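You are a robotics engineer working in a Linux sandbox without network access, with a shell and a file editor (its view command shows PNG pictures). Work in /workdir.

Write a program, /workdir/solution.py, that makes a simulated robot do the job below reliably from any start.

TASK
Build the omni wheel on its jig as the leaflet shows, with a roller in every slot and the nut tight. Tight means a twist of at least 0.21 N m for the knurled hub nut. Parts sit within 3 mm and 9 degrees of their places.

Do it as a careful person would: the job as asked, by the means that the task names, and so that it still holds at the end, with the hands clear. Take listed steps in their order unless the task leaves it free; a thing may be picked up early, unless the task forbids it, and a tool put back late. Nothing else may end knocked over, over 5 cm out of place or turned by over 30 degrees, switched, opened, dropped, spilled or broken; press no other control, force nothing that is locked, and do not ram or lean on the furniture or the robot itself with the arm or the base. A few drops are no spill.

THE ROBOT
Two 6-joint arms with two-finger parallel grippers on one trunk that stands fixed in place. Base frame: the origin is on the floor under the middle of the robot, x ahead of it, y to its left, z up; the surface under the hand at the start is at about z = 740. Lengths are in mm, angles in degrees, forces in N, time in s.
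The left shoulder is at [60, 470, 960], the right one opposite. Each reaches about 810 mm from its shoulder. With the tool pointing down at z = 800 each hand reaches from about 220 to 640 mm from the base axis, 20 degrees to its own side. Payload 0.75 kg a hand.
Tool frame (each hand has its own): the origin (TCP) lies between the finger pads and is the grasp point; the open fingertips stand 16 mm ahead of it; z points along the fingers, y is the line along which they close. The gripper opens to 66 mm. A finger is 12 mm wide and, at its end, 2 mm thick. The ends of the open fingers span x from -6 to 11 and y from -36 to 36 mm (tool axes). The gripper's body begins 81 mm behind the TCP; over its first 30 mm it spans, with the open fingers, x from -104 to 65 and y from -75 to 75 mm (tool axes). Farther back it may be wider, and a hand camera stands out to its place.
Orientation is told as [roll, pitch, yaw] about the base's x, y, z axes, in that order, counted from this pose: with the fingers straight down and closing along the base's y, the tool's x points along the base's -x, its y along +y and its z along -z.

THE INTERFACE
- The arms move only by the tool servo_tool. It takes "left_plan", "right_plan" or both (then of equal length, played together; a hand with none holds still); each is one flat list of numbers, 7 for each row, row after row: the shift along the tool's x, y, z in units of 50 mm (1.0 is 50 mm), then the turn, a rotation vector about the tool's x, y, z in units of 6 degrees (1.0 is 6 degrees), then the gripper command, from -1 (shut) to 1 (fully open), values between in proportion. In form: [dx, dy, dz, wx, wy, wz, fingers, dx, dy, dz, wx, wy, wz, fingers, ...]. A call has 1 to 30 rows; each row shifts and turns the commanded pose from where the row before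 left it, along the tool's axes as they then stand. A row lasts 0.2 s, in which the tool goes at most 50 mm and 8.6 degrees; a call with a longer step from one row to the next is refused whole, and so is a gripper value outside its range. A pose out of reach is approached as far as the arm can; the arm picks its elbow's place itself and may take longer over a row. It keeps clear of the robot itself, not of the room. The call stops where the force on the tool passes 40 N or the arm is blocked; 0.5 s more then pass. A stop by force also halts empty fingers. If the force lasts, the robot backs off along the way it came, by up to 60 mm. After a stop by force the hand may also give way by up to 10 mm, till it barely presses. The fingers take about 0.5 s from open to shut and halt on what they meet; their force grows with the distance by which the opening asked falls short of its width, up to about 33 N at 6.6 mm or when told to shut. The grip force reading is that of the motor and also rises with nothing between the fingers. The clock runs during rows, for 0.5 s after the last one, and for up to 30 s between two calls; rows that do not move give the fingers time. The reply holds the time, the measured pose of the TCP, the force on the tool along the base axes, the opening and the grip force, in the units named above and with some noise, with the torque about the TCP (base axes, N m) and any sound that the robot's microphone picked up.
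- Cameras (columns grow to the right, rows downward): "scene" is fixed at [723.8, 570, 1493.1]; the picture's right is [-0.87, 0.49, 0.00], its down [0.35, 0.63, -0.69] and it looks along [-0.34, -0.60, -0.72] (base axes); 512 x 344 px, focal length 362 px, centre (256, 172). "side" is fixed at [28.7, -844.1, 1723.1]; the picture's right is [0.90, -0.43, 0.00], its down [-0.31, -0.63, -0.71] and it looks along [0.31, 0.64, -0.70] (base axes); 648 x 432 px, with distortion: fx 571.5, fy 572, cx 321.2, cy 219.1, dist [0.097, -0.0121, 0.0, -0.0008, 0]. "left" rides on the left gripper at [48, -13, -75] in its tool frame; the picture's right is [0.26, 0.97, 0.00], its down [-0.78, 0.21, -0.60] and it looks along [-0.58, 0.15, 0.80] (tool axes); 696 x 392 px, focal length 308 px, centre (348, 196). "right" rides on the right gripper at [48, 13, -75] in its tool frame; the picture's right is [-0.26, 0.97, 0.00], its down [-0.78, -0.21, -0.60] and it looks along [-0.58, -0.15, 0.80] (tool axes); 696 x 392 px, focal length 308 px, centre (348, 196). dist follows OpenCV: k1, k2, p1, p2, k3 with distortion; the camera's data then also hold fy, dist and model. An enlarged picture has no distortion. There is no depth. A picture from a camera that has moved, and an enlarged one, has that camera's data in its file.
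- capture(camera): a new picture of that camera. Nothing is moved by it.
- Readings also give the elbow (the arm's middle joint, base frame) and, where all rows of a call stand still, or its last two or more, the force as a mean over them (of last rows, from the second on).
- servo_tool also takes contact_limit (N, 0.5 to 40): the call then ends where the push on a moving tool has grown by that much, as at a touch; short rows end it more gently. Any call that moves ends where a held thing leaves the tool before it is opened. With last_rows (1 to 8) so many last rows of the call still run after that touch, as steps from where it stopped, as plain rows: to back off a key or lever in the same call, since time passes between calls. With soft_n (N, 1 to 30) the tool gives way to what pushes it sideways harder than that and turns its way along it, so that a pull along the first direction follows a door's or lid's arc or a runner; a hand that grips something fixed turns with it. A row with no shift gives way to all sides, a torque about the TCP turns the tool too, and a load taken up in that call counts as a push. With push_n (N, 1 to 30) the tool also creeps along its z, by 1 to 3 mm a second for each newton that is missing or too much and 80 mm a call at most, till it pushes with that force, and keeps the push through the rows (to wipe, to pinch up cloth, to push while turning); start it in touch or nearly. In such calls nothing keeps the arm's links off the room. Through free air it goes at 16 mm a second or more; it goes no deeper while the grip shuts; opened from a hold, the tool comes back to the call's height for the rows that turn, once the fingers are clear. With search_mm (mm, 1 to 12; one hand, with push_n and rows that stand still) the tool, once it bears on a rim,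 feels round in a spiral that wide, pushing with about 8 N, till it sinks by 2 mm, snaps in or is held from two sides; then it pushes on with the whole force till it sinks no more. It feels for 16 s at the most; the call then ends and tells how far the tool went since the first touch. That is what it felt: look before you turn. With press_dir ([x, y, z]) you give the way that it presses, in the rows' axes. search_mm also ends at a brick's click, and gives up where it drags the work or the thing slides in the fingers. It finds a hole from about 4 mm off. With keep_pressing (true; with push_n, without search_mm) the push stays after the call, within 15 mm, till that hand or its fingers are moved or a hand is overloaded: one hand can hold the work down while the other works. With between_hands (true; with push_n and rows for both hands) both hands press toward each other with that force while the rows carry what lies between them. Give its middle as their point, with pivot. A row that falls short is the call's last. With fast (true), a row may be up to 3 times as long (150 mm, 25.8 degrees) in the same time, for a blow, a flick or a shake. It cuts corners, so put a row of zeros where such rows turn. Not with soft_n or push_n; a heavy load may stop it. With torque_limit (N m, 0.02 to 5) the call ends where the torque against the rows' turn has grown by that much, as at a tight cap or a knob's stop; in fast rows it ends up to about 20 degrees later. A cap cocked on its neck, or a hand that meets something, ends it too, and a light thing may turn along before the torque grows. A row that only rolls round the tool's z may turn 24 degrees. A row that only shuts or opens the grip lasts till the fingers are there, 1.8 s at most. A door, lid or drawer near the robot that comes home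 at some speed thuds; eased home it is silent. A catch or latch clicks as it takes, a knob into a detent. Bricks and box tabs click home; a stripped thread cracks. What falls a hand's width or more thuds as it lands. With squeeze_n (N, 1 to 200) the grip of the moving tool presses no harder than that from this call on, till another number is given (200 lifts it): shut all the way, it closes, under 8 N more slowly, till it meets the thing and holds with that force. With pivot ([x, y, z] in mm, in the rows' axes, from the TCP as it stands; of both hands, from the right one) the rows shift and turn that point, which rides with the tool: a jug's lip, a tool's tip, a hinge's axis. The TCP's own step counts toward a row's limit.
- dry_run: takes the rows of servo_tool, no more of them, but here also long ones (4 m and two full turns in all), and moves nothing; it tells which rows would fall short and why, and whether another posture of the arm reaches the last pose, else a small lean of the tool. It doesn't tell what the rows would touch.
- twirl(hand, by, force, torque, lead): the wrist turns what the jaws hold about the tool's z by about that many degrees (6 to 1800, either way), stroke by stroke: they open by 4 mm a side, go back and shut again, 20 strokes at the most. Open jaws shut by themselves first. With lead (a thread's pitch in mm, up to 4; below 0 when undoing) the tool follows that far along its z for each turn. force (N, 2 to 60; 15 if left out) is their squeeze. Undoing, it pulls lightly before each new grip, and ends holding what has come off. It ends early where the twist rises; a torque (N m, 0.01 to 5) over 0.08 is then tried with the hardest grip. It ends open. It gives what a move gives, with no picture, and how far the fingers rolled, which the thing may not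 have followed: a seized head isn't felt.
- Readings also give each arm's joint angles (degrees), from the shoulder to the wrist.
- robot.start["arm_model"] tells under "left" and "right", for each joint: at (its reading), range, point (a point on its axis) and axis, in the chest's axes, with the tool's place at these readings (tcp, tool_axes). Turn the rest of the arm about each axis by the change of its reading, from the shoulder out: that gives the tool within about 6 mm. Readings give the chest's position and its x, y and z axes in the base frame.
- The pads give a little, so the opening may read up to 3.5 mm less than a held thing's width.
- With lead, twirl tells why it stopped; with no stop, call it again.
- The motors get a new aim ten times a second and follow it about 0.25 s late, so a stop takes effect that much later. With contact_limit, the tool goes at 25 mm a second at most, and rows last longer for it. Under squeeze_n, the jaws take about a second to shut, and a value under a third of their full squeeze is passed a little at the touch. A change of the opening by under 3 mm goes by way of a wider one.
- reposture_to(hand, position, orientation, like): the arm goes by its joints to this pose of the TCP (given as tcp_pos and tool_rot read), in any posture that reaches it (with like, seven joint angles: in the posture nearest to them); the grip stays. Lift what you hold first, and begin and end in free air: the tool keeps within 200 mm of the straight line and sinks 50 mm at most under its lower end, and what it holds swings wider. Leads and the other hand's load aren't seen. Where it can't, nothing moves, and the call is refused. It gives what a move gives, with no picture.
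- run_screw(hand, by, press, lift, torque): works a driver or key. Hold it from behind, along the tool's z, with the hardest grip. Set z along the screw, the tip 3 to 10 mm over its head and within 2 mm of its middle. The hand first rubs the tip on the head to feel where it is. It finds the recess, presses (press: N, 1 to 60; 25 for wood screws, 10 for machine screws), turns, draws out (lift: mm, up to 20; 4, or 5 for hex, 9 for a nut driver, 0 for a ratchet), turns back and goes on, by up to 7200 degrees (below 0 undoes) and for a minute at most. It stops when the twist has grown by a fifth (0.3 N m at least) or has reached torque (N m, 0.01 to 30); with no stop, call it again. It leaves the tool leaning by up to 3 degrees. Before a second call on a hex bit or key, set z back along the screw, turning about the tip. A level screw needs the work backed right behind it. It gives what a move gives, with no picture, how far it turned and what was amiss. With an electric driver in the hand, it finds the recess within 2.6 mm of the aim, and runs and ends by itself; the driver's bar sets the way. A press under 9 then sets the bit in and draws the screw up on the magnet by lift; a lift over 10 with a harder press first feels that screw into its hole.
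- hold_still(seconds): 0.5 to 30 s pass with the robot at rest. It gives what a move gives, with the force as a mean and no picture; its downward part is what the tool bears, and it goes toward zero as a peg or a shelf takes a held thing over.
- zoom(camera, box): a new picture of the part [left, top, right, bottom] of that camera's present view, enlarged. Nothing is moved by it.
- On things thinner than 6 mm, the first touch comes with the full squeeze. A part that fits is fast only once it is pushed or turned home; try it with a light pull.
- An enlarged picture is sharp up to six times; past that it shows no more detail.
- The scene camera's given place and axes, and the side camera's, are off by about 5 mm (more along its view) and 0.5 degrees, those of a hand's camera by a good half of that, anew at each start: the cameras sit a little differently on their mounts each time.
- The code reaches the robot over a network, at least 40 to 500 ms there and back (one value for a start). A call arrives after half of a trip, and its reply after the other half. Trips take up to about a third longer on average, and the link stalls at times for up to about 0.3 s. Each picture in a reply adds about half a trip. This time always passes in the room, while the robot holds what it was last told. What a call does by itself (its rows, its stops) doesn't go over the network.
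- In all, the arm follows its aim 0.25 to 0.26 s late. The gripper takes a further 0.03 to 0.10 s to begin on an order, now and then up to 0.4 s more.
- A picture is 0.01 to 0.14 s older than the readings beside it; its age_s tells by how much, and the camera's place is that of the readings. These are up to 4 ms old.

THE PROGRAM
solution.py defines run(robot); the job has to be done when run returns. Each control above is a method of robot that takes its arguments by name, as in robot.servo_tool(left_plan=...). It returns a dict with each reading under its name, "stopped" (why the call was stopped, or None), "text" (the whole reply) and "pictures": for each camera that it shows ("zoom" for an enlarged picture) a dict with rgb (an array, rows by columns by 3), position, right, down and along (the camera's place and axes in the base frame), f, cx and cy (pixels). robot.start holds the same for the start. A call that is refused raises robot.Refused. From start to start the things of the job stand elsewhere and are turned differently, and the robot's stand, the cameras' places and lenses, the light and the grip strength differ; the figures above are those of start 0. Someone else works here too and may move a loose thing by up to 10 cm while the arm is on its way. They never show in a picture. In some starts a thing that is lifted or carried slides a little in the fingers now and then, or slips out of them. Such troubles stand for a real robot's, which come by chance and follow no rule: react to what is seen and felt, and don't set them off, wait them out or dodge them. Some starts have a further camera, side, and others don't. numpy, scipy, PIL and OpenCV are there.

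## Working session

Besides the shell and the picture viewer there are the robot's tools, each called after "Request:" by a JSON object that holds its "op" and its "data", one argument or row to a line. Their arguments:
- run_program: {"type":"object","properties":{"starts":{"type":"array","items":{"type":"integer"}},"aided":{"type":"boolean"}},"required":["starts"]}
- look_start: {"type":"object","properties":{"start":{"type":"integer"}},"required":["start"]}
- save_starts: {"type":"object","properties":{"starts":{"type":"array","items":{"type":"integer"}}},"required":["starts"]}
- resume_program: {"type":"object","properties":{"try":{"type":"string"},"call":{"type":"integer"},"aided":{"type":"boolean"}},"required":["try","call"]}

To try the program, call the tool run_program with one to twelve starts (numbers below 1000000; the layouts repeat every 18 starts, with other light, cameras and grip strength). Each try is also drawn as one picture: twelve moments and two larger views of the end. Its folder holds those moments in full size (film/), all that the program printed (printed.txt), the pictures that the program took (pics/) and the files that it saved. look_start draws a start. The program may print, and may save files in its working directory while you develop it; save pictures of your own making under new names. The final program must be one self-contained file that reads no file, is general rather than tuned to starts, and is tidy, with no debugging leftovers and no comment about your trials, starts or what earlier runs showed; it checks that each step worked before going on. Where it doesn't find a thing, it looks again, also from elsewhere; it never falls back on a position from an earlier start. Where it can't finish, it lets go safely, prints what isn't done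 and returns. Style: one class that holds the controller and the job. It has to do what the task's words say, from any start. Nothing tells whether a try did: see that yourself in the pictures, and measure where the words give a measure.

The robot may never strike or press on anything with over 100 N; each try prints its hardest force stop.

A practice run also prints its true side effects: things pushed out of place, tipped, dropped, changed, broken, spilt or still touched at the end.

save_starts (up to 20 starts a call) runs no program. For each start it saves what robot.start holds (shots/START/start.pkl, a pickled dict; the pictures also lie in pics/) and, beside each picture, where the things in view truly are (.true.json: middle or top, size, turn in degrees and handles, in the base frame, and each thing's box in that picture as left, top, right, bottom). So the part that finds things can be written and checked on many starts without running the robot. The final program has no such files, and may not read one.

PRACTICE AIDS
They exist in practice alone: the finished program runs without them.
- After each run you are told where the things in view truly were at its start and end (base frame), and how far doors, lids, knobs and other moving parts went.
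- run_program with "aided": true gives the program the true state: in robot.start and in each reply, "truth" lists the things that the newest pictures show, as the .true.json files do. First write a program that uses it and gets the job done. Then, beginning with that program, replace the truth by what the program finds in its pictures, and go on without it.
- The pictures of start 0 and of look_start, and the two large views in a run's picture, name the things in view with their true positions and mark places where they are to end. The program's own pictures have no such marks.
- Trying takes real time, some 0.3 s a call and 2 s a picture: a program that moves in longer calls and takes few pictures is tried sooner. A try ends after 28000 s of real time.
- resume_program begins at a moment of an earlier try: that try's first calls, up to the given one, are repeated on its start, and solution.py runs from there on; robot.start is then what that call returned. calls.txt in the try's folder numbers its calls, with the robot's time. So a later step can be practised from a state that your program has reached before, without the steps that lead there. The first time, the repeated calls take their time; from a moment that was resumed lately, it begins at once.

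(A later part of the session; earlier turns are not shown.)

```bash
cd /workdir && cat nutexp.py && cat dbg.py && tail -20 solution.py
```

```text
from dbg import *
def load(robot,cls,run,call,ck):
    R=Recorder(robot,call)
    b=cls.__new__(cls);b.robot=R;b.models={kind: mesh(about.solids) for kind, about in KINDS.items()}
    b.__dict__.update(pickle.load(open(f'/workdir/runs/{run}/ck_{ck}.pkl','rb')))
    if call!=ck: b.__dict__.update(pickle.load(open(f'/workdir/runs/{run}/s/{call}.pkl','rb')))
    if not hasattr(b,'tries'): b.tries=Counter()
    b.update_poses();return b
class Exp(Dev):
    depth=0.0
    def true(s):
        out=[]
        for t in s.robot.truth or []:
            k={'hexagon hub':('H',60),'slotted plate':('L',30),'spoked plate':('P',30)}.get(t['name'])
            if k and abs(t['centre'][0]-565)<15 and abs(t['centre'][1])<15:
                out.append(f"{k[0]}({t['centre'][0]-565:.0f},{t['centre'][1]:.0f},{t['centre'][2]:.0f} y{wrap(t['yaw']-90,k[1]):.0f} t{t['tilt']})")
        return ' '.join(out)
    def twist(s,hand):
        lever=(s.pose[hand][:3,3]-s.pose['hub'][:3,3])/1000
        return s.reply[hand+'_wrist_torque'][2]+cross(lever,np.array(s.reply[hand+'_contact_force']))[2]
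    def log(s,*w,**k):
        if w[0]=='turn':
            _,angle,limit,st,level=w;hand=st.hand;r=s.reply
            head=bearing((inv(s.round_stud(st.middle,0,shift()))@s.pose[hand]@inv(st.grasp))[:2,0]);goal=s.round_stud(st.middle+head,level,st.grasp)
            e=apply(s.pose[hand],(8.5,0,16))-apply(goal,(8.5,0,16));e=e@s.round_stud(st.middle+head,0,shift())[:3,:3]
            snd=[l for l in r['text'].split('\n') if 'sound' in l.lower() or 'crack' in l.lower() or 'click' in l.lower()]
            w=('turn',angle,'lim',limit,'got',angle/2-head,'e',e,'M',s.twist(hand),'F',r[hand+'_contact_force'],'w',r[hand+'_width'],r[hand+'_grip_force'],'STOP' if r['stopped'] else '',' '.join(snd),s.true())
        super().log(*w,**k)
class Torque(Exp):
    def tighten(b,st):
        hand=st.hand;S=st.span/2-3
        def span(tag,way,squeeze,n=6):
            z=b.see_nut(hand,b.nut_height())
            b.swing(st,way*S,z,stride=7)
            b.grip_round_stud(hand,b.round_stud(st.middle+way*S,z,st.grasp),30,squeeze)
            h=min(b.place_in(st)[1],z+1)-.7;M=[];A=np.linspace(way*S,-way*S,n+1)
            for a0,a1 in zip(A,A[1:]):
                b.drive(hand,b.readings_for(hand,b.round_stud(st.middle+np.linspace(a0,a1,4)[1:],h,st.grasp)),learn=False,rest=0)
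                M.append(b.twist(hand))
            b.log('Y',tag,z,'M',M,'w',b.arms[hand].width,b.reply[hand+'_grip_force'],b.true());b.set_fingers(hand,40)
            return np.array(M)
        def ramp(tag,squeeze,base):
            for k in range(8):
                M=span(tag,1,squeeze)
                if base is None: base=M
                if (M-base)[-3:].mean()>0.12: break
            return base
        base=ramp('in weak',22.5,None)
        for k in range(5): b.turn(st,'nut',b.nut_height(),45,1.0,22.5)
        for k in range(4): span('out',-1,HARDEST)
        ramp('in strong',HARDEST,base)
        for k in range(5): b.turn(st,'nut',b.nut_height(),45,0.3)
        for k in range(4): span('out',-1,HARDEST)
        ramp('in strong',HARDEST,base)
        for k in range(5): b.turn(st,'nut',b.nut_height(),45,1.0)
        for k in range(4): span('out',-1,HARDEST)
from core import *
import core,pickle,time,os,traceback
np.set_printoptions(precision=2,suppress=True,linewidth=190)
def overlay(b,pic,names,scale=1,text=''):
    im=cv2.resize(pic.rgb[...,::-1],None,fx=scale,fy=scale,interpolation=cv2.INTER_CUBIC)
    for t in b.trace([pic],[n for n in names if n in b.things or n in HANDS],400):
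        for u in (b.pixels_of(t,t.normals)[0]+0.5)*scale-0.5:
            cv2.circle(im,(int(round(u[0]*8)),int(round(u[1]*8))),5,(255,0,255) if t.name in HANDS else (0,255,0),-1,cv2.LINE_AA,3)
    cv2.putText(im,text,(3,im.shape[0]-6),0,0.5,(0,0,0),3);cv2.putText(im,text,(3,im.shape[0]-6),0,0.5,(255,255,255),1)
    return im
class Recorder:
    """wraps the robot: counts calls and keeps every reply"""
    def __init__(s,robot,n=0): s.r=robot;s.start=robot.start;s.Refused=robot.Refused;s.n=n;s.log=[];s.truth=robot.start.get('truth')
    def __getattr__(s,k):
        f=getattr(s.r,k)
        def g(**a):
            s.n+=1;r=f(**a)
            if r.get('truth'): s.truth=r['truth']
            s.log.append((s.n,k,a,r));return r
        return g
def fmt(w):
    if isinstance(w,dict): return '{'+' '.join(f'{k}:{fmt(v)}' for k,v in w.items())+'}'
    if isinstance(w,(float,np.floating)): return f'{w:.2f}'
    if isinstance(w,(list,tuple,np.ndarray)) and len(w) and not isinstance(w[0],str): return '['+' '.join(f'{x:.2f}' for x in np.ravel(w))+']'
    return str(w)
class Dev(WheelBuilder):
    extra=True
    def log(s,*words,pictures=(),names=()):
        with open('log.txt','a') as f: print(s.robot.n,*map(fmt,words),file=f)
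        os.makedirs('o',exist_ok=True)
        for p in pictures:
            if isinstance(p,str):
                if not s.extra: continue
                m=s.model_of(names[0]);p=s.look(p,apply(s.pose[names[0]],m.middle),min(m.radius,40)+20)
            cv2.imwrite(f'o/{s.robot.n:04d}_{words[0].replace(" ","")}_{p.camera}.jpg',overlay(s,p,names,1,f'{s.robot.n} {words[0]} {p.camera}'),[1,92])
        if words[0]=='checkpoint':
            pickle.dump({k:v for k,v in s.__dict__.items() if k not in('robot','models','reply')},open(f'ck_{s.robot.n}.pkl','wb'))
    def look(s,camera,point=None,radius=0.0):
        p=super().look(camera,point,radius)
        os.makedirs('s',exist_ok=True)
        pickle.dump({k:v for k,v in s.__dict__.items() if k not in('robot','models','lenses','reply')},open(f's/{s.robot.n}.pkl','wb'))
        return p
def start(robot,cls=Dev,run=None,call=0):
    R=Recorder(robot,call)
    if run is None: return cls(R)
    b=cls.__new__(cls);b.robot=R;b.models={kind: mesh(about.solids) for kind, about in KINDS.items()}
    b.__dict__.update(pickle.load(open(f'/workdir/runs/{run}/ck_{call}.pkl','rb')));return b
def guarded(b,f):
    t=time.process_time()
    try: f()
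    except Exception:
        b.log('EXC',traceback.format_exc());print(traceback.format_exc()[-600:])
    b.log('checkpoint','end, cpu',time.process_time()-t)
    pickle.dump((b.robot.start,[(n,k,a,{x:y for x,y in r.items() if x!='pictures'}) for n,k,a,r in b.robot.log]),open('log.pkl','wb'))
        def ramp(tag,squeeze,base):
            for k in range(8):
                M=span(tag,1,squeeze)
                if base is None: base=M
                if (M-base)[-3:].mean()>0.12: break
            return base
        base=ramp('in weak',22.5,None)
        for k in range(5): b.turn(st,'nut',b.nut_height(),45,1.0,22.5)
        for k in range(4): span('out',-1,HARDEST)
        ramp('in strong',HARDEST,base)
        for k in range(5): b.turn(st,'nut',b.nut_height(),45,0.3)
        for k in range(4): span('out',-1,HARDEST)
        ramp('in strong',HARDEST,base)
        for k in range(5): b.turn(st,'nut',b.nut_height(),45,1.0)
        for k in range(4): span('out',-1,HARDEST)
def run(robot):
    n=int(os.getcwd().split("start")[-1])
    SEATS[:]=[s for s in SEATS if s.kind!='roller']
    Exp=Torque
    b=start(robot,Exp);t=time.time();guarded(b,b.build);print('real',round(time.time()-t))
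```

```bash
cd /workdir && cat dev.py && cat src/a_geometry.py src/b_models.py src/c_pictures.py
```

```text
"""development helpers: build core.py, overlays"""
import glob,sys,os,pickle,time
def build():
    s=''.join(open(f).read() for f in sorted(glob.glob('/workdir/src/*.py')))
    open('/workdir/core.py','w').write(s);return s
if __name__=='__main__': build()
"""Builds the omni wheel on its jig: hub, slotted plate, rollers, spoked plate, collar and nut.

Models of the parts and of the fingers are fitted to the edges in the pictures. One filter holds
the errors of both arms and of the cameras together with the poses of all parts, so that every
picture also calibrates the arm that took it. While one hand works on the jig, the other watches.
Lengths are in mm and angles in degrees.
"""
import itertools
from collections import Counter
from types import SimpleNamespace as Record

import cv2
import numpy as np
from numpy.linalg import inv, norm
from scipy.spatial.transform import Rotation

# ------------------------------------------------------------------------------------- geometry

DOWN = np.diag([-1.0, 1.0, -1.0, 1.0])


def shift(x=0.0, y=0.0, z=0.0):
    offset = np.stack(np.broadcast_arrays(x, y, z), -1)
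    pose = np.zeros(offset.shape[:-1] + (4, 4)) + np.eye(4)
    pose[..., :3, 3] = offset
    return pose


def spin(axis, degrees):
    i, j = {'x': (1, 2), 'y': (2, 0), 'z': (0, 1)}[axis]
    angle = np.radians(degrees)
    pose = np.zeros(np.shape(angle) + (4, 4)) + np.eye(4)
    pose[..., i, i] = pose[..., j, j] = np.cos(angle)
    pose[..., j, i], pose[..., i, j] = np.sin(angle), -np.sin(angle)
    return pose


def motion(step):
    """The pose for a shift and a rotation vector."""
    pose = np.eye(4)
    pose[:3, :3], pose[:3, 3] = cv2.Rodrigues(np.radians(step[3:]))[0], step[:3]
    return pose


def step_of(pose):
    return np.r_[pose[:3, 3], np.degrees(Rotation.from_matrix(pose[:3, :3]).as_rotvec())]


def apply(pose, points):
    return np.asarray(points, float) @ pose[:3, :3].T + pose[:3, 3]


def cross(a, b):
    return a[..., [1, 2, 0]] * b[..., [2, 0, 1]] - a[..., [2, 0, 1]] * b[..., [1, 2, 0]]


def bearing(vector):
    return np.degrees(np.arctan2(vector[..., 1], vector[..., 0]))


def tilt(pose):
    return np.degrees(np.arccos(np.clip(pose[2, 2], -1, 1)))


def wrap(angle, period=360.0):
    return (angle + period / 2) % period - period / 2


def leaning(heading, lean):
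    """The tool with its fingers pointing down and, by lean, toward heading."""
    return spin('z', heading) @ spin('y', -np.asarray(lean)) @ DOWN


def combinations(*axes):
    return [grid.ravel() for grid in np.meshgrid(*axes, indexing='ij')]


def slide(start, end, count):
    """Poses on the straight way from start to end, without start."""
    step = step_of(inv(start) @ end)
    return np.array([start @ motion(step * (k + 1) / count) for k in range(count)])


# ------------------------------------------------------------------------------------- the arms

HANDS = ('right', 'left')
OTHER = {'right': 'left', 'left': 'right'}
SHOULDER = {'right': np.array([60.0, -470.0, 0.0]), 'left': np.array([60.0, 470.0, 0.0])}
JOINT_AXES = 'zyyzyz'
LINKS = [shift(), shift(), shift(60, 0, 300), shift(z=300), shift(), shift()]
HAND_LENGTH = 199.5
FULLY_OPEN = 66.0


def grip_for(width):
    return float(np.clip(2 * width / FULLY_OPEN - 1, -1, 1))


def joint_frames(shoulder, joints):
    """The frames of the six joints and, last, that of the tool."""
    frames, pose = [], shift(*shoulder)
    for link, axis, angle in zip(LINKS, JOINT_AXES, np.moveaxis(joints, -1, 0)):
        pose = pose @ link @ spin(axis, angle)
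        frames.append(pose)
    return frames + [pose @ shift(z=HAND_LENGTH)]


def joints_for(shoulder, tool):
    """Joint angles with the elbow up; NaN where the pose is out of reach."""
    wrist = tool[..., :3, 3] - HAND_LENGTH * tool[..., :3, 2] - shoulder
    out, up = norm(wrist[..., :2], axis=-1), wrist[..., 2]
    upper, kink = np.hypot(60, 300), np.arctan2(60, 300)
    cosine = (out ** 2 + up ** 2 - upper ** 2 - 300 ** 2) / (600 * upper)
    bend = np.arccos(np.where(np.abs(cosine) < 1, cosine, np.nan))
    lift = np.arctan2(out, up) - np.arctan2(300 * np.sin(bend), upper + 300 * np.cos(bend)) - kink
    arm = [bearing(wrist), np.degrees(lift), np.degrees(bend + kink)]
    rest = spin('y', -arm[1] - arm[2]) @ spin('z', -arm[0]) @ tool
    return np.stack(arm + [bearing(rest[..., :2, 2]),
                           np.degrees(np.arccos(np.clip(rest[..., 2, 2], -1, 1))),
                           bearing(rest[..., 2, :2] * [-1, 1])], -1)


def joint_room(joints):
    """How far a posture is from the joints' ends and from a straight wrist; over 0 is usable."""
    _, lift, bend, twist, nod, roll = np.moveaxis(joints, -1, 0)
    room = np.min([69.3 - lift, (bend - 20) / 2, (150 - bend) / 2, (nod - 10) / 2, (120 - nod) / 2,
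                   (135 - np.abs(twist)) / 6, (168 - np.abs(roll)) / 4], 0)
    return np.nan_to_num(room, nan=-99.0)


def friction_lag(joints, way):
    """By how much the aim of each motor has to lead a joint that moves the given way."""
    load = np.sin(np.radians(joints[1] + 11)) + 0.7 * np.sin(np.radians(joints[1] + joints[2]))
    sag = np.array([0, 0.1 - 1.05 * load, -0.43, 0, -0.17, 0])
    return sag + way * np.array([0.26, 0.55 * load, 0.3, 0.1, 0.1, 0.22])


# ------------------------------------------------------------------------------------- the models

def ring(radius, z, count=32):
    angle = np.arange(count) * 2 * np.pi / count
    return np.c_[radius * np.cos(angle), radius * np.sin(angle), np.full(count, float(z))]


def hexagon(across_flats, z):
    return ring(across_flats / np.sqrt(3), z, 6)


def rectangle(x0, x1, y0, y1, z):
    return np.array([[x0, y0, z], [x1, y0, z], [x1, y1, z], [x0, y1, z]], float)


def loft(rings, hollow=False):
    """Corners and triangles of a skin over counter-clockwise rings that run up its outside."""
    n, m = len(rings[0]), len(rings)
    faces = []
    for k in range(m if hollow else m - 1):
        low, high = k * n, (k + 1) % m * n
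        for i in range(n):
            j = (i + 1) % n
            faces += [(low + i, low + j, high + j), (low + i, high + j, high + i)]
    if not hollow:
        top = (m - 1) * n
        for i in range(1, n - 1):
            faces += [(0, i + 1, i), (top, top + i, top + i + 1)]
    return np.concatenate(rings), np.array(faces)


def lathe(profile, count=32, hollow=False):
    return loft([ring(radius, z, count) for radius, z in profile], hollow)


def prism(profile, hollow=False):
    return loft([hexagon(across_flats, z) for across_flats, z in profile], hollow)


def block(x0, x1, y0, y1, z0, z1):
    return loft([rectangle(x0, x1, y0, y1, z) for z in (z0, z1)])


def placed(pose, solid):
    return apply(pose, solid[0]), solid[1]


def mesh(solids, spacing=3.0):
    """Joins solids, and lists their edges and points spread over their surface."""
    starts = np.cumsum([0] + [len(corners) for corners, _ in solids])
    corners = np.concatenate([corners for corners, _ in solids])
    faces = np.concatenate([faces + start for (_, faces), start in zip(solids, starts)])
    a, b, c = corners[faces].transpose(1, 0, 2)
    normals = cross(b - a, c - a)
    areas = norm(normals, axis=1) + 1e-12
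    normals /= areas[:, None]
    edges = np.sort(np.c_[faces.ravel(), np.roll(faces, -1, 1).ravel()], 1)
    order = np.lexsort(edges.T)
    edges, sides = edges[order][::2], (order // 3).reshape(-1, 2)
    flatness = (normals[sides[:, 0]] * normals[sides[:, 1]]).sum(1)
    bent = flatness < 0.99995
    rng = np.random.default_rng(0)
    chosen = rng.choice(len(faces), int(areas.sum() / 2 / spacing ** 2), p=areas / areas.sum())
    skin = (corners[faces[chosen]] * rng.dirichlet([1, 1, 1], len(chosen))[..., None]).sum(1)
    cloud = np.concatenate([corners, skin])
    cloud = cloud[np.unique(np.round(cloud / spacing * 2), axis=0, return_index=True)[1]]
    middle = (corners.min(0) + corners.max(0)) / 2
    return Record(corners=corners, faces=faces, normals=normals, levels=(normals * a).sum(1),
                  edges=edges[bent], sides=sides[bent], sharp=flatness[bent] < 0.91, skin=skin,
                  cloud=cloud, middle=middle, radius=norm(corners - middle, axis=1).max())


def teeth(solid):
    return [placed(spin('z', 15 + 30 * k), solid) for k in range(12)]


def slotted_tooth():
    """A tooth whose two posts form the notch for the rollers' pins."""
    sections = [(37, 4.95, 0), (46.5, 4.95, 0), (46.51, 16, 1), (48.4, 16, 1), (49.8, 13.9, 0),
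                (49.81, 9.85, 0), (55.79, 9.85, 0), (55.8, 13.9, 0), (57.2, 16, 1), (59, 16, 1)]
    rings = []
    for r, top, chamfered in sections:
        half = 5.43 + 0.268 * (r - 50)
        narrow, shoulder = (half - 1.13, 13.9) if chamfered else (half - 0.01, top - 0.01)
        rings.append(np.array([[r, -half, 0], [r, half, 0], [r, half, shoulder], [r, narrow, top],
                               [r, -narrow, top], [r, -half, shoulder]]))
    return loft(rings)


def spoked_tooth():
    return loft([np.array([[r, -half, 0], [r, half, 0], [r, half, 7.4], [r, -half, 7.4]])
                 for r, half in ((39.8, 2.57), (59, 7.64))])


def roller():
    tyre = lathe([(8.3, -6.8), (9.3, -6), (10, -2), (10, 2), (9.3, 6), (8.3, 6.8)], 24)
    bush, pin = lathe([(4.5, -7), (4.5, 7)], 16), lathe([(2, -11), (2, 11)], 16)
    return [placed(spin('y', 90), solid) for solid in (tyre, bush, pin)]


def finger_pair(width, sections):
    """Both fingers, from sections of z and of the corners' x and y."""
    rings = [np.array([[x0, y0 + width / 2, z], [x1, y0 + width / 2, z],
                       [x2, y1 + width / 2, z], [x3, y1 + width / 2, z]])
             for z, x0, x1, x2, x3, y0, y1 in sections]
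    return [loft(rings), loft([(corners * [1, -1, 1])[[1, 0, 3, 2]] for corners in rings])]


FINGER_END = 16.0
FINGER = [(-72, -23, 23, 23, -23, 4.5, 27), (-45, -30, 30, 30, -30, 4.3, 28),
          (-22, -14.3, 20.5, 15.7, -18, 3.2, 17.7), (FINGER_END, -2.45, 8.5, 7.8, -2.45, 0.05, 1.45)]
PAD = np.array([[x, y, FINGER_END] for y in (-10, 10) for x in (-2.45, 8.5)])
HAND_BODY = [block(-23, 28, -75, 75, -97, -72), block(-40, 12, -22, 22, -130, -97),
             block(38, 66, -27, 27, -94, -71), block(-10, 55, -27, 27, -125, -85),
             block(-120, -40, -22, 22, -133, -90), block(-38, 38, -38, 38, -230, -130)]


def hand_solids(width):
    """The gripper as convex solids; the last two are the fingers' ends."""
    return HAND_BODY + [s for k in range(3) for s in finger_pair(width, FINGER[k:k + 2])]


def pad_model(width):
    """The ends of the fingers, with only the edges of their pads for an outline."""
    model = mesh(finger_pair(width, FINGER[2:]), spacing=20)
    ends = model.corners[model.edges]
    kept = (model.edges % 4 < 2).all(1) & (ends[..., 2].max(1) > 0)
    model.edges, model.sides, model.sharp = model.edges[kept], model.sides[kept], model.sharp[kept]
    return model


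def hull_planes(solid):
    """Rows of normal and level for the planes that bound a convex solid."""
    a, b, c = solid[0][solid[1]].transpose(1, 0, 2)
    normals = cross(b - a, c - a)
    normals = np.unique(np.round(normals / norm(normals, axis=1)[:, None], 3) + 0.0, axis=0)
    return np.c_[normals, (solid[0] @ normals.T).max(0)]


BOARD = 7.7

# period: the turn after which a part looks the same; stride: the steps in which its turn is sought. radius, height and colour: how it shows on the
# table, colour as ranges of log red/green, log blue/green and log brightness against the table's.
# share: how much of its outline has to be found. width: what the fingers close on.
KINDS = {
    'jig': Record(
        solids=[block(-75, 75, -75, 75, 0, BOARD),
                prism([(68, BOARD), (68, 17.3), (30.9, 17.3), (28.7, 15.5), (28.7, BOARD)], hollow=True)],
        period=180, stride=15, radius=36, height=15, colour=[(0.25, 9), (-9, -0.05), (-0.9, 9)], share=0.6),
    'slotted plate': Record(
        solids=[lathe([(40, 0), (40, 4)], 48), *teeth(slotted_tooth()),
                prism([(29.2, 4), (29.2, 16), (16.75, 16), (16.75, 4)], hollow=True)],
        period=60, stride=6, radius=52, height=8, colour=[(-9, -0.2), (0.6, 9), (-9, 9)], share=0.4, width=29.2),
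    'spoked plate': Record(
        solids=[lathe([(40, 3.3), (40, 7.4)], 48), *teeth(spoked_tooth()),
                lathe([(16, 7.4), (16, 19.5), (9.9, 19.5), (9.9, 7.4)], hollow=True)],
        period=30, stride=7.5, radius=48, height=8, colour=[(-9, 0.02), (0.12, 0.7), (-0.3, 9)], share=0.45, width=32),
    'hub': Record(
        solids=[prism([(28, 0), (28, 9.4)]), prism([(16, 9.4), (16, 40.7), (10.3, 45.5)]),
                lathe([(3.9, 45.5), (3.9, 65.8), (3, 66.5)], 20)],
        period=60, stride=15, radius=15, height=9, colour=[(-9, 0.06), (0.06, 0.7), (-1.2, 9)], share=0.53, width=16),
    'collar': Record(
        solids=[lathe([(15, 0), (15, 7.5), (14.5, 8), (5, 8), (4.5, 7.5), (4.5, 0)], hollow=True)],
        period=0, stride=0, radius=15, height=6, colour=[(0.5, 9), (-0.3, 9), (-9, 9)], share=0.5, width=30),
    'nut': Record(
        solids=[lathe([(15, 4), (15, 14), (4.4, 14), (4.4, 4)], hollow=True)],
        period=0, stride=0, radius=15, height=12, colour=[(-0.1, 0.45), (-9, -0.3), (-9, 9)], share=0.4, width=30),
    'roller': Record(
        solids=roller(),
        period=180, stride=45, radius=10, height=16, colour=[(-9, 0.3), (-9, 0.7), (-9, -0.9)], share=0.45, width=20),
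}
BARE_TABLE = [(-0.2, 0.3), (-0.35, 0.16), (-1.0, 9)]
ROLLERS = [f'roller {k + 1}' for k in range(12)]
NAMES = {kind: ROLLERS if kind == 'roller' else [kind] for kind in KINDS}
PARTS = sum(NAMES.values(), [])


def turns_of(kind):
    """The turns that leave a part as it was."""
    if kind == 'roller':
        flip, roll = combinations([0, 180], np.arange(-44, 45, 4))
        return spin('z', flip) @ spin('x', roll)
    return spin('z', np.arange(0, 360, KINDS[kind].period or 10))


def yaws_of(kind):
    """The turns from which the search for a lying part sets out."""
    about = KINDS[kind]
    return wrap(np.arange(0, about.period, about.stride), about.period) if about.period else np.zeros(1)


def grasps_of(kind, drop):
    """The tool's poses against a held part; one that is to drop into its seat is held less deep."""
    if kind == 'roller':
        lean, side = combinations(np.arange(-40, 45, 4), [-1, 0, 1]) if drop else (np.arange(-32, 41, 8), None)
        across = 3 + 2.5 * (side if drop else np.clip(lean / 30, -1, 1))
        overhang = np.maximum(*np.subtract.outer(PAD[:2, 0], across) * np.sin(np.radians(lean)))
        depth = (3.7 - overhang) / np.cos(np.radians(lean)) - drop / 8
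        return (leaning(0, lean) @ shift(-across, 0, depth - FINGER_END))[depth > 1.5]
    across, height = {'hub': (3, 22), 'slotted plate': (3, 9.5), 'spoked plate': (6.5, 11),
                      'collar': (7.5, 2.3), 'nut': (7, 3.4)}[kind]
    leans = [42, 46] if kind == 'nut' else np.arange(24, 57, 4)
    return shift(z=height) @ leaning(0, leans) @ shift(-across, 0, -FINGER_END)


def backed_off(tool, distance):
    """The tool drawn back between its pads, as steeply upward as they allow."""
    way = np.array([0, 0, 1]) - tool[2, 1] * tool[:3, 1]
    return shift(*distance * way / norm(way)) @ tool


# ------------------------------------------------------------------------------------- pictures

def camera_pose(shot):
    u, _, v = np.linalg.svd(np.array([shot['right'], shot['down'], shot['along']], float).T)
    pose = shift(*shot['position'])
    pose[:3, :3] = u @ v
    return pose


def picture_from(shot, camera):
    rgb = np.asarray(shot['rgb'])
    tones = cv2.GaussianBlur(np.sqrt(rgb.astype(np.float32) + 4) * 16, (0, 0), 0.7)
    colours = 2 * np.log(tones) @ np.float32([[1, 0, 1 / 3], [-1, -1, 1 / 3], [0, 1, 1 / 3]])
    return Record(camera=camera, rgb=rgb, tones=tones, colours=colours, grain=None, f=shot['f'],
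                  size=np.array(rgb.shape[1::-1]), centre=np.array([shot['cx'], shot['cy']]) - 0.5)


def project(picture, points):
    return points[..., :2] / np.maximum(points[..., 2:], 1.0) * picture.f + picture.centre


def in_frame(picture, pixels, margin=3):
    return ((pixels > margin) & (pixels < picture.size - 1 - margin)).all(-1)


def lookup(image, pixels):
    pixels = pixels.astype(np.float32)
    return cv2.remap(image, pixels[..., 0], pixels[..., 1], cv2.INTER_LINEAR,
                     borderMode=cv2.BORDER_REPLICATE)


def hidden(points, scene):
    """Which points lie behind a mesh of the scene; all is in the camera's frame."""
    behind = np.zeros(len(points), bool)
    ranges = norm(points, axis=1)
    probes = (points * (1 - 0.25 / ranges)[:, None]).astype(np.float32)
    for model, pose in scene:
        near = norm(cross(points, apply(pose, model.middle)), axis=1) < model.radius * ranges
        near = np.flatnonzero(near & ~behind)
        if not len(near):
            continue
        facing = model.normals @ inv(pose)[:3, 3] - model.levels > 1e-3
        a, b, c = apply(pose, model.corners)[model.faces[facing]].transpose(1, 0, 2)
        volume = (a * cross(b, c)).sum(1)
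        solid = np.abs(volume) > 1e-6
        u, v, w = [probes[near] @ (cross(p, q)[solid].T / volume[solid]).astype(np.float32)
                   for p, q in ((b, c), (c, a), (a, b))]
        behind[near] = ((np.minimum(np.minimum(u, v), w) > 0) & (u + v + w > 1)).any(1)
    return behind


def outline(picture, model, pose, scene, count=500):
    """Points on the model's visible edges, and the edges' normals in the picture."""
    facing = (model.normals @ inv(pose)[:3, 3] - model.levels > 0)[model.sides]
    ends = model.corners[model.edges[(facing[:, 0] != facing[:, 1]) | (facing[:, 0] & model.sharp)]]
    ends = ends[(apply(pose, ends)[..., 2] > 20).all(1)]
    along = np.diff(project(picture, apply(pose, ends)), axis=1)[:, 0]
    lengths = norm(along, axis=1)
    marks = np.r_[0, np.cumsum(lengths)]
    stride = max(4.0, marks[-1] / (3 * count))
    at = np.arange(stride / 2, marks[-1], stride)
    edge = np.searchsorted(marks, at) - 1
    share = ((at - marks[edge]) / lengths[edge])[:, None]
    points = ends[edge, 0] * (1 - share) + ends[edge, 1] * share
    seen = in_frame(picture, project(picture, apply(pose, points)))
    seen[seen] = ~hidden(apply(pose, points[seen]), scene)
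    return points[seen], (along[edge] / lengths[edge, None])[seen][:, ::-1] * [-1, 1]


def edge_peaks(picture, pixels, normals, reach):
    """Offsets and strengths of the four strongest edges that cross each normal."""
    steps = np.arange(-reach - 1, reach + 1.01, 0.5)
    lines = pixels[:, None] + steps[:, None] * normals[:, None]
    tangents = normals[:, None, ::-1] * [-1, 1]
    left, middle, right = [lookup(picture.tones, lines + k * tangents) for k in (-1.5, 0, 1.5)]
    tones = (left + middle + right) / 3
    slope = norm(tones[:, 2:] - tones[:, :-2], axis=2)
    before, here, after = slope[:, :-2], slope[:, 1:-1], slope[:, 2:]
    aslant = norm(right - left, axis=2)[:, 2:-2] > 1.6 * here
    strengths = np.where((here >= before) & (here > after) & (here > 2.5) & ~aslant, here, 0)
    offsets = steps[2:-2] + 0.25 * (before - after) / np.minimum(before - 2 * here + after, -1e-6)
    best = np.argsort(-strengths, 1)[:, :4]
    return np.take_along_axis(offsets, best, 1), np.take_along_axis(strengths, best, 1)


def best_shift(picture, pixels, normals, spread):
    """The shift that lays an outline best on edges of its direction, given the shift's spread."""
    if picture.grain is None:
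        tones = cv2.GaussianBlur(picture.tones, (0, 0), 1.5)
        dx, dy = cv2.Sobel(tones, cv2.CV_32F, 1, 0) / 8, cv2.Sobel(tones, cv2.CV_32F, 0, 1) / 8
        xx, yy, xy = (dx * dx).sum(2), (dy * dy).sum(2), (dx * dy).sum(2)
        picture.grain = [cv2.GaussianBlur(part / (xx + yy + 16), (0, 0), 1.5)
                         for part in (xx - yy, 2 * xy)]
    reach = int(min(3.5 * np.sqrt(np.diag(spread).max()), 200)) + 1
    side = 2 * reach + 1
    cosines, sines = [np.pad(part, reach) for part in picture.grain]
    score = np.zeros((side, side), np.float32)
    for (u, v), (nx, ny) in zip(np.round(pixels).astype(int), normals.astype(np.float32)):
        score += (nx * nx - ny * ny) * cosines[v:v + side, u:u + side]
        score += 2 * nx * ny * sines[v:v + side, u:u + side]
    shifts = np.stack(np.meshgrid(*[np.arange(-reach, reach + 1)] * 2), -1).reshape(-1, 2)
    score = score.ravel() / len(pixels) * (1 - 0.025 * ((shifts @ inv(spread)) * shifts).sum(1)).clip(0)
    return shifts[score.argmax()], score.max()


def likeness(colours, ranges):
    """How well colours lie within the ranges, from 0 to 1."""
    low, high = np.transpose(ranges)
    inside = np.minimum(colours - low, high - colours) / [0.08, 0.08, 0.3]
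    return np.clip(inside.min(-1) + 0.5, 0, 1).astype(np.float32)


def blobs(image, background, radius):
    """Rows and columns of the round patches of image that lie on background, the clearest first."""
    offsets = np.arange(-int(1.9 * radius), int(1.9 * radius) + 1)
    distance = np.hypot(*np.meshgrid(offsets, offsets)) / radius
    inner, outer = distance < 0.9, (distance > 1.4) & (distance < 1.9)
    score = cv2.filter2D(image, -1, inner / inner.sum()) * cv2.filter2D(background, -1, outer / outer.sum()) ** 2
    peaks = np.argwhere((score > 0.2) & (score == cv2.dilate(score, (distance < 1.5).astype(np.uint8))))
    return peaks[np.argsort(-score[tuple(peaks.T)])]
```

```bash
cd /workdir && cat src/d_filter.py
```

```text
# ------------------------------------------------------------------------------------- the robot

TABLE_HEIGHT = 740.0
ROLLER_HEIGHT = 16.0
GRID = 2.0
TABLE_GRID = np.stack(np.meshgrid(np.arange(220, 760, GRID), np.arange(-520, 520, GRID), [0]), -1)[:, :, 0]
ARM_SPREAD = np.array([1.2, 1.5, 1.5, 2.5, 2.0, 2.5])
HAND_SPREAD = np.array([0.7, 0.7, 0.7, 0.22, 0.22, 0.22])
RELUCTANCE = np.array([0.04, 0.12, 0.15, 0.16, 0.12, 0.24])
KEENNESS = np.array([0.025, 0.03, 0.05, 0.08, 0.06, 0.12])
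JOINT_STRIDE = np.array([3.0, 3.0, 4.0, 7.0, 7.0, 8.0])
FINGERTIP = (3, 0, 12)
SIDE = {'right': 1, 'left': -1}
SURVEY = [(290, 150, 1030, 10, 5), (400, 260, 1000, 15, 5), (470, 130, 1000, 15, 18)]
SEARCH = [(440, 110, 930, 50, 10), (520, 300, 950, 35, 5), (330, 400, 960, -10, 0), (270, 220, 950, 30, -15)]
HOVER, NEARLY, LIFT = 40.0, 14.0, 25.0
GAPS_TO_TAKE, GAP_TO_LET_GO = (7.0, 4.0), 3.0
GENTLE, SQUEEZE, HARDEST, PAD_GIVE = 8.0, 15.0, 200.0, 0.9
STUD_TOP = 75.5
NUT_START, NUT_NEAR, NUT_HOME, PITCH = 61.5, 56.1, 54.6, 1.25
WHEEL_HEIGHT, BOSS_HEIGHT, TURNING_GAP, SHORT_STROKE = 35.3, 35.0, 10.0, 45.0
TWIST, LEAST_TWIST = 0.3, 0.21
PATIENCE = 8
TURNING_GRASPS = shift(-0.5, 0, 1.8) @ leaning(0, [42, 44, 46, 48, 50]) @ shift(-8.5, 0, -FINGER_END)
PLAY = {'hub': [0.1, 0.1, 0.05, 0.2, 0.2, 0.4], 'slotted plate': [0.15, 0.15, 0.15, 0.4, 0.4, 1],
        'spoked plate': [0.15, 0.15, 0.15, 0.4, 0.4, 0.4]}
RACK_PATCH = np.array([[x, y, 9.0] for x in range(-33, 34, 3) for y in range(-33, 34, 3) if np.hypot(x, y) < 35])


def view_from(hand, x, y, z, heading, lean):
    return shift(x, -y * SIDE[hand], z) @ leaning(heading * SIDE[hand], lean)


def seat_for(kind, parent, pose, gates, within, hand=None):
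    """gates are the heights above the seat at which the part has to pass a rim within so much."""
    return Record(label=kind, kind=kind, parent=parent, pose=pose, gates=gates, within=within, hand=hand)


def slot_at(azimuth, hand):
    slot = seat_for('roller', 'slotted plate', None, [11], 0.9, hand)
    slot.label, slot.azimuth = f'roller at {azimuth} degrees', azimuth
    return slot


def drops_for(seat):
    """The heights from which a part may be let fall into its seat, where the fingers have no room."""
    return (0.0, 2.0, 4.0, 6.0) if seat.kind == 'roller' else (0.0,)


SEATS = [
    seat_for('hub', 'jig', shift(z=9), [8.3], 0.6),
    seat_for('slotted plate', 'hub', shift(z=10), [56.5, 35], 1.0),
    slot_at(0, None),
    *[slot_at(azimuth, 'right') for azimuth in (-30, -60, -90)],
    *[slot_at(azimuth, 'left') for azimuth in (30, 60, 90, 120, 150)],
    *[slot_at(azimuth, 'right') for azimuth in (240, 210)],
    slot_at(180, None),
    seat_for('spoked plate', 'slotted plate', shift(z=16.3), [40.2, 6], 1.0),
    seat_for('collar', 'hub', shift(z=46.2), [20.3], 0.6),
    seat_for('nut', 'hub', shift(z=NUT_START), [5], 0.6),
]


class WheelBuilder:
    """The controller of both arms, the estimate of the scene, and the job."""

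    Setback = type('Setback', (Exception,), {'__doc__': 'A step did not work and may be tried anew.'})

    def __init__(self, robot):
        self.robot = robot
        self.models = {kind: mesh(about.solids) for kind, about in KINDS.items()}
        self.frames, self.state, self.cov = {}, np.zeros(0), np.zeros((0, 0))
        self.arms, self.lenses, self.table_colour = {}, {}, {}
        self.lost, self.tries = [], Counter()
        self.seated, self.closed, self.turner = {}, False, HANDS[0]
        start = robot.start
        for hand in HANDS:
            shoulder = np.round(start['chest position']) + SHOULDER[hand]
            tool = self.read_tool(start, hand)
            self.arms[hand] = Record(
                shoulder=shoulder, joints=joints_for(shoulder, tool), aim=tool, way=np.zeros(6),
                trim=np.zeros((3, 6)), held_up=np.zeros(6), wish=np.zeros(6), grip=1.0, plan=None, width=start[hand + '_width'],
                mount=inv(tool) @ camera_pose(start['pictures'][hand]))
            shot = picture_from(start['pictures'][hand], hand)
            self.lenses[hand] = Record(f=shot.f, size=shot.size, centre=shot.centre)
        self.start_estimate()

    def start_estimate(self):
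        """Sets out from the robot's own figures, with no thing known."""
        self.things, self.racks, self.homes = {}, {}, {}
        for hand, arm in self.arms.items():
            self.attach(hand + ' arm', None, shift(), ARM_SPREAD)
            self.attach(hand, hand + ' arm', shift(), HAND_SPREAD)
            self.attach(hand + ' camera', hand, arm.mount, [3, 3, 4.5, 0.35, 0.35, 0.35])
        self.attach('table', None, shift(500, 0, TABLE_HEIGHT), [0, 0, 4, 0.2, 0.2, 0], rest=shift(x=-500))
        for name in PARTS:
            self.attach(name, 'table', shift(), np.zeros(6))
        self.update_poses()

    def log(self, *words, pictures=(), names=()):
        pass

    # --------------------------------------------------------------------------------- the filter

    def attach(self, name, parent, pivot, spread, rest=shift()):
        """Starts a frame's estimate anew: parent, then pivot, then an unknown motion, then rest."""
        if name in self.frames:
            at = self.frames[name].at
        else:
            at = slice(len(self.state), len(self.state) + 6)
            self.state, self.cov = np.pad(self.state, (0, 6)), np.pad(self.cov, (0, 6))
        self.frames[name] = Record(parent=parent, pivot=pivot, rest=rest, at=at)
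        self.state[at] = self.cov[at, :] = self.cov[:, at] = 0
        self.cov[at, at] = np.diag(np.maximum(spread, 0.02) ** 2)

    def loosen(self, name, spread):
        """Allows for a thing having moved by about so much."""
        at = self.frames[name].at
        self.cov[at, at] += np.diag(np.square(spread))

    def update_poses(self):
        """Each frame's pose, and how it shifts and turns about the origin with the state."""
        self.pose, self.lever = {None: shift()}, {None: np.zeros((6, len(self.state)))}

        def visit(name):
            if name in self.pose:
                return
            frame = self.frames[name]
            visit(frame.parent)
            lever = self.lever[frame.parent].copy()
            if name.endswith(' arm'):
                arm = self.arms[name.split()[0]]
                *joints, pose = joint_frames(arm.shoulder, arm.joints + self.state[frame.at])
                axes = np.radians([f[:3, 'xyz'.index(axis)] for f, axis in zip(joints, JOINT_AXES)])
                lever[:, frame.at] = np.c_[cross(np.array(joints)[:, :3, 3], axes), axes].T
            else:
                pivot = self.pose[frame.parent] @ frame.pivot
                moved = pivot @ motion(self.state[frame.at])
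                axes = np.radians(pivot[:3, :3].T)
                lever[:3, frame.at] = np.hstack([pivot[:3, :3], cross(moved[:3, 3], axes).T])
                lever[3:, frame.at][:, 3:] = axes.T
                pose = moved @ frame.rest
            self.pose[name], self.lever[name] = pose, lever

        for name in self.frames:
            if name in self.things or name not in PARTS:
                visit(name)

    def relative_lever(self, name, other):
        """How name moves against other with the state: the shift of its origin, and its turn."""
        lever = self.lever[name] - self.lever[other]
        lever[:3] += cross(lever[3:].T, self.pose[name][:3, 3]).T
        return lever

    def doubt(self, name, other):
        """The largest standard deviation of name's place against other."""
        lever = self.relative_lever(name, other)[:3]
        return np.sqrt(np.linalg.eigvalsh(lever @ self.cov @ lever.T).max())

    def snapshot(self):
        return [part.copy() for part in (self.state, self.cov, self.frames, self.things)]

    def restore(self, snapshot):
        self.state, self.cov, self.frames, self.things = [part.copy() for part in snapshot]
        self.update_poses()

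    def set_joints(self, hand, tool):
        """Takes a new reading; the part of the hand's error that is local fades as the arm moves."""
        arm, at = self.arms[hand], self.frames[hand].at
        joints = joints_for(arm.shoulder, tool)
        turned = np.abs(joints - arm.joints).max()
        keep = np.exp(-turned / 50 - 0.04 * min(turned / 0.5, 1))
        arm.joints = joints
        self.state[at] *= keep
        self.cov[at, :] *= keep
        self.cov[:, at] *= keep
        self.cov[at, at] += np.diag(HAND_SPREAD ** 2) * (1 - keep ** 2)

    # --------------------------------------------------------------------------------- looking

    def look(self, camera, point=None, radius=0.0):
        """A picture enlarged on a ball about point, or of the whole view."""
        lens = self.lenses[camera]
        low, size = np.zeros(2), lens.size.astype(float)
        if point is not None:
            local = apply(inv(self.pose[camera + ' camera']), point)
            size = size * np.clip(2 * radius * lens.f / max(local[2], 30) / size[1], 1 / 5.5, 1)
            low = np.clip(project(lens, local) - size / 2, 0, lens.size - size)
        box = [int(round(value)) for value in (*low, *(low + size))]
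        shot = self.robot.zoom(camera=camera, box=box)['pictures']['zoom']
        self.set_joints(camera, camera_pose(shot) @ inv(self.arms[camera].mount))
        self.update_poses()
        return picture_from(shot, camera)

    def model_of(self, name):
        if name in HANDS:
            return pad_model(self.arms[name].width)
        return self.models[self.things[name]]

    def scene_for(self, picture):
        """All that may hide something, in the camera's frame."""
        view = inv(self.pose[picture.camera + ' camera'])
        scene = [(self.model_of(name), view @ self.pose[name]) for name in self.things]
        for hand, arm in self.arms.items():
            solids = hand_solids(arm.width)[len(HAND_BODY) * (hand == picture.camera):]
            scene.append((mesh(solids, spacing=50), view @ self.pose[hand]))
        return scene

    def trace(self, pictures, names, count=500):
        """The outlines that the named things should show in the pictures."""
        traces = []
        for picture in pictures:
            scene, view = self.scene_for(picture), inv(self.pose[picture.camera + ' camera'])
            for name in names:
                points, normals = outline(picture, self.model_of(name), view @ self.pose[name], scene, count)
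                if len(points) >= 8:
                    traces.append(Record(picture=picture, name=name, points=points, normals=normals))
        return traces

    def pixels_of(self, trace, normals):
        """Where the points show, and how far they go along normals as their thing moves."""
        camera, pose = self.pose[trace.picture.camera + ' camera'], self.pose[trace.name]
        world = apply(pose, trace.points)
        local = apply(inv(camera), world)
        slope = np.c_[normals, -(normals * local[:, :2]).sum(1) / local[:, 2]]
        slope = slope * (trace.picture.f / local[:, 2:]) @ camera[:3, :3].T
        return project(trace.picture, local), np.c_[slope, cross(world - pose[:3, 3], slope)]

    def absorb(self, prior, findings):
        """One step of the filter; findings are (trace, slopes, misses, weights)."""
        state, information = prior
        pull, information = information @ (state - self.state), information.copy()
        for trace, slopes, misses, weights in findings:
            camera = trace.picture.camera + ' camera'
            sight = self.pose[trace.name][:3, 3] - self.pose[camera][:3, 3]
            size = 25 if trace.name in HANDS else self.model_of(trace.name).radius
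            slack = np.hypot(0.1, 0.4 * norm(sight) / trace.picture.f)
            floor = np.diag([slack ** 2] * 3 + [(1.2 * slack / size) ** 2] * 3)
            floor[:3, :3] += np.outer(sight, sight) * (slack / size) ** 2
            normal = slopes.T @ (slopes * weights[:, None])
            damping = inv(np.eye(6) + normal @ floor)
            lever = self.relative_lever(trace.name, camera)
            information += lever.T @ damping @ normal @ lever
            pull += lever.T @ damping @ slopes.T @ (weights * misses)
        cov = inv(information)
        self.cov = (cov + cov.T) / 2
        self.state = self.state + self.cov @ pull
        self.update_poses()

    def fit(self, pictures, names, near=50.0, rough=0.0):
        """Fits the named things to the pictures' edges; gives the share of each outline found.

        The things are sought within about near, and their edges from rough away, both in mm.
        """
        self.update_poses()
        prior, goals = (self.state.copy(), inv(self.cov)), []
        for name in names:
            for picture in pictures:
                goals += self.seek(picture, name, near)
                for _ in range(2 * bool(goals)):
                    self.absorb(prior, [self.goal_finding(*goal) for goal in goals])
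        shares = {}
        rounds = [(4, rough * 0.72 ** k) for k in range(4 * (rough > 0))] + [(4 * 0.72 ** k, 0) for k in range(6)]
        for k, (pixel_spread, true_spread) in enumerate(rounds):
            if k % 2 == 0:
                traces = self.trace(pictures, names, 150 if true_spread else 400)
            findings, hits = [], {name: [] for name in names}
            for trace in traces:
                pixels, slopes = self.pixels_of(trace, trace.normals)
                spread = max(pixel_spread, true_spread * norm(slopes[0, :3]))
                offsets, strengths = edge_peaks(trace.picture, pixels, trace.normals, int(3 * spread + 2))
                odds = np.minimum(strengths, 25) * np.exp(-0.5 * (offsets / (1.5 * spread)) ** 2)
                best = np.arange(len(odds)), odds.argmax(1)
                misses = offsets[best]
                weights = odds[best] / (odds.sum(1) + 3) / (spread ** 2 + misses ** 2) / 4
                findings.append((trace, slopes, misses, weights))
                hits[trace.name] += list((np.abs(misses) < 1.2) & (strengths[best] > 0))
            self.absorb(prior, findings)
            shares = {name: np.sum(hit) / max(len(hit), 30) for name, hit in hits.items()}
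        return shares

    def seek(self, picture, name, near):
        """Where in the picture a thing is, if that is too uncertain for a direct fit."""
        goals = []
        for trace in self.trace([picture], [name], count=120):
            count = len(trace.points)
            slopes = [self.pixels_of(trace, np.tile(axis, (count, 1)))[1].mean(0) for axis in np.eye(2)]
            lever = np.array(slopes) @ self.relative_lever(name, picture.camera + ' camera')
            limit = np.array(slopes)[:, :3] @ np.array(slopes)[:, :3].T * near ** 2
            spread = inv(inv(lever @ self.cov @ lever.T + np.eye(2)) + inv(limit))
            if np.diag(spread).max() > 3 ** 2:
                pixels = self.pixels_of(trace, trace.normals)[0]
                goals.append((trace, pixels + best_shift(picture, pixels, trace.normals, spread)[0]))
        return goals

    def goal_finding(self, trace, goal):
        count = len(goal)
        across, down = [self.pixels_of(trace, np.tile(axis, (count, 1))) for axis in np.eye(2)]
        return trace, np.r_[across[1], down[1]], (goal - across[0]).T.ravel(), np.full(2 * count, 0.25 / count)

    # --------------------------------------------------------------------------------- finding

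    def on_table(self, name):
        return inv(self.pose['table']) @ self.pose[name]

    def is_loose(self, name):
        return name != 'jig' and self.frames[name].parent == 'table'

    def is_astray(self, name):
        """Whether a part lies on the wheel but not in its place."""
        return self.frames[name].parent in PARTS + ['jig'] and name not in self.seated.values()

    def forget(self, name):
        self.lost.append(self.pose[name][:3, 3])
        del self.things[name]
        self.update_poses()

    def table_view(self, picture, height):
        """The picture's colours as seen from above, and where it has any."""
        view = inv(self.pose[picture.camera + ' camera']) @ self.pose['table']
        pixels = project(picture, apply(view, TABLE_GRID + [0, 0, height]))
        return lookup(picture.colours, pixels), in_frame(picture, pixels)

    def learn_table_colour(self, picture):
        colours, seen = self.table_view(picture, 0)
        colours = colours[seen & (np.abs(TABLE_GRID - [500, 0, 0]) < [200, 400, 1]).all(-1)]
        self.table_colour[picture.camera] = np.median(colours[colours[:, 2] > np.percentile(colours[:, 2], 80) - 0.6], 0)

    def spots(self, picture, kind):
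        """Places that have a kind's colour, with bare table round them and no known thing on them."""
        about = KINDS[kind]
        colours, seen = self.table_view(picture, about.height)
        colours = colours - self.table_colour[picture.camera]
        peaks = blobs(likeness(colours, about.colour) * seen, likeness(colours, BARE_TABLE) * seen, about.radius / GRID)
        spots = TABLE_GRID[tuple(peaks.T)] + [0, 0, about.height]
        view = inv(self.pose[picture.camera + ' camera']) @ self.pose['table']
        return [spot for spot in spots[~hidden(apply(view, spots), self.scene_for(picture))]
                if all(norm((self.on_table(name)[:3, 3] - spot)[:2]) > KINDS[known].radius + about.radius
                       for name, known in self.things.items() if self.is_loose(name))]

    def shows(self, picture, name):
        """How much of a thing should be in view, and how much of that has its colour."""
        model, pose = self.model_of(name), inv(self.pose[picture.camera + ' camera']) @ self.pose[name]
        points = apply(pose, model.skin[:400])
        points = points[~hidden(points, [(model, pose)])]
        seen = in_frame(picture, project(picture, points))
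        if seen.any():
            seen[seen] = ~hidden(points[seen], self.scene_for(picture))
        if not seen.any():
            return 0.0, 0.0
        colours = lookup(picture.colours, project(picture, points[None, seen])) - self.table_colour[picture.camera]
        return seen.mean(), likeness(colours, KINDS[self.things[name]].colour).mean()

    def best_fit(self, pictures, name, parent, poses, spread, others=(), **options):
        """Fits a thing from each of the poses in turn, keeps the best fit and gives its share."""
        before, fits = self.snapshot(), []
        for pose in poses:
            self.restore(before)
            self.attach(name, parent, pose, spread)
            fits.append((self.fit(pictures, [*others, name], **options)[name], self.snapshot()))
        share, best = max(fits, key=lambda fit: fit[0])
        self.restore(best)
        return share

    def close_up(self, camera, name):
        model = self.model_of(name)
        return self.look(camera, apply(self.pose[name], model.middle), model.radius + 20)

    def recognise(self, picture, name, kind, spot):
        """Adds a thing to the known ones if its model fits at that spot; in doubt, a close-up decides."""
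        about, before = KINDS[kind], self.snapshot()
        self.things[name] = kind
        height, rise = (ROLLER_HEIGHT - 1, 3) if kind == 'roller' else (0, 0)
        poses = shift(*spot[:2], height) @ spin('z', yaws_of(kind))
        share = self.best_fit([picture], name, 'table', poses, [200, 200, rise, 0, 0, about.stride], near=4)
        seen, coloured = self.shows(picture, name)
        likely = seen > 0.7 and coloured > 0.4 or kind == 'jig' and seen > 0.5
        self.log('recognise', name, spot[:2], share, seen, coloured)
        if likely and abs(share - about.share) < 0.12:
            share = self.fit([self.close_up(picture.camera, name)], [name], rough=1.5)[name]
            self.log('confirm', name, share)
        if not likely or share < about.share:
            self.restore(before)

    def find_fingers(self, picture):
        """Finds how the camera sits on its hand, from the dark fingers' outline with all inside it blanked."""
        blanked = Record(**vars(picture))
        blanked.tones = np.maximum(picture.tones, 0.65 * np.percentile(picture.tones, 70, axis=(0, 1))).astype(np.float32)
        return self.fit([blanked], [picture.camera], rough=2.5)

    def review(self, picture):
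        """Brings the estimate in line with a wide picture: what has gone is dropped, what is new is added."""
        self.learn_table_colour(picture)
        seen = {name: self.shows(picture, name)[0] for name in self.things}
        names = sorted((name for name in seen if seen[name] > 0.3), key=lambda name: -self.model_of(name).radius)
        fingers = [picture.camera]
        before = self.snapshot()
        shares = self.fit([picture], fingers + names)
        doubtful = [name for name in names if shares[name] < 0.85 * KINDS[self.things[name]].share]
        if doubtful:
            self.restore(before)
            self.fit([picture], fingers + [name for name in names if name not in doubtful])
        for name in filter(self.is_loose, doubtful):
            if self.has_gone(picture, name):
                del self.things[name]
            else:
                self.recognise(picture, name, self.things[name], self.on_table(name)[:3, 3])
        for kind in KINDS:
            for spot in self.spots(picture, kind)[:2 + len(NAMES[kind])] if self.missing(kind) else ():
                if self.missing(kind):
                    self.recognise(picture, self.missing(kind)[0], kind, spot)
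        return shares

    def has_gone(self, picture, name):
        seen, coloured = self.shows(picture, name)
        return seen > 0.7 and coloured < 0.3

    def missing(self, kind):
        return [name for name in NAMES[kind] if name not in self.things]
```

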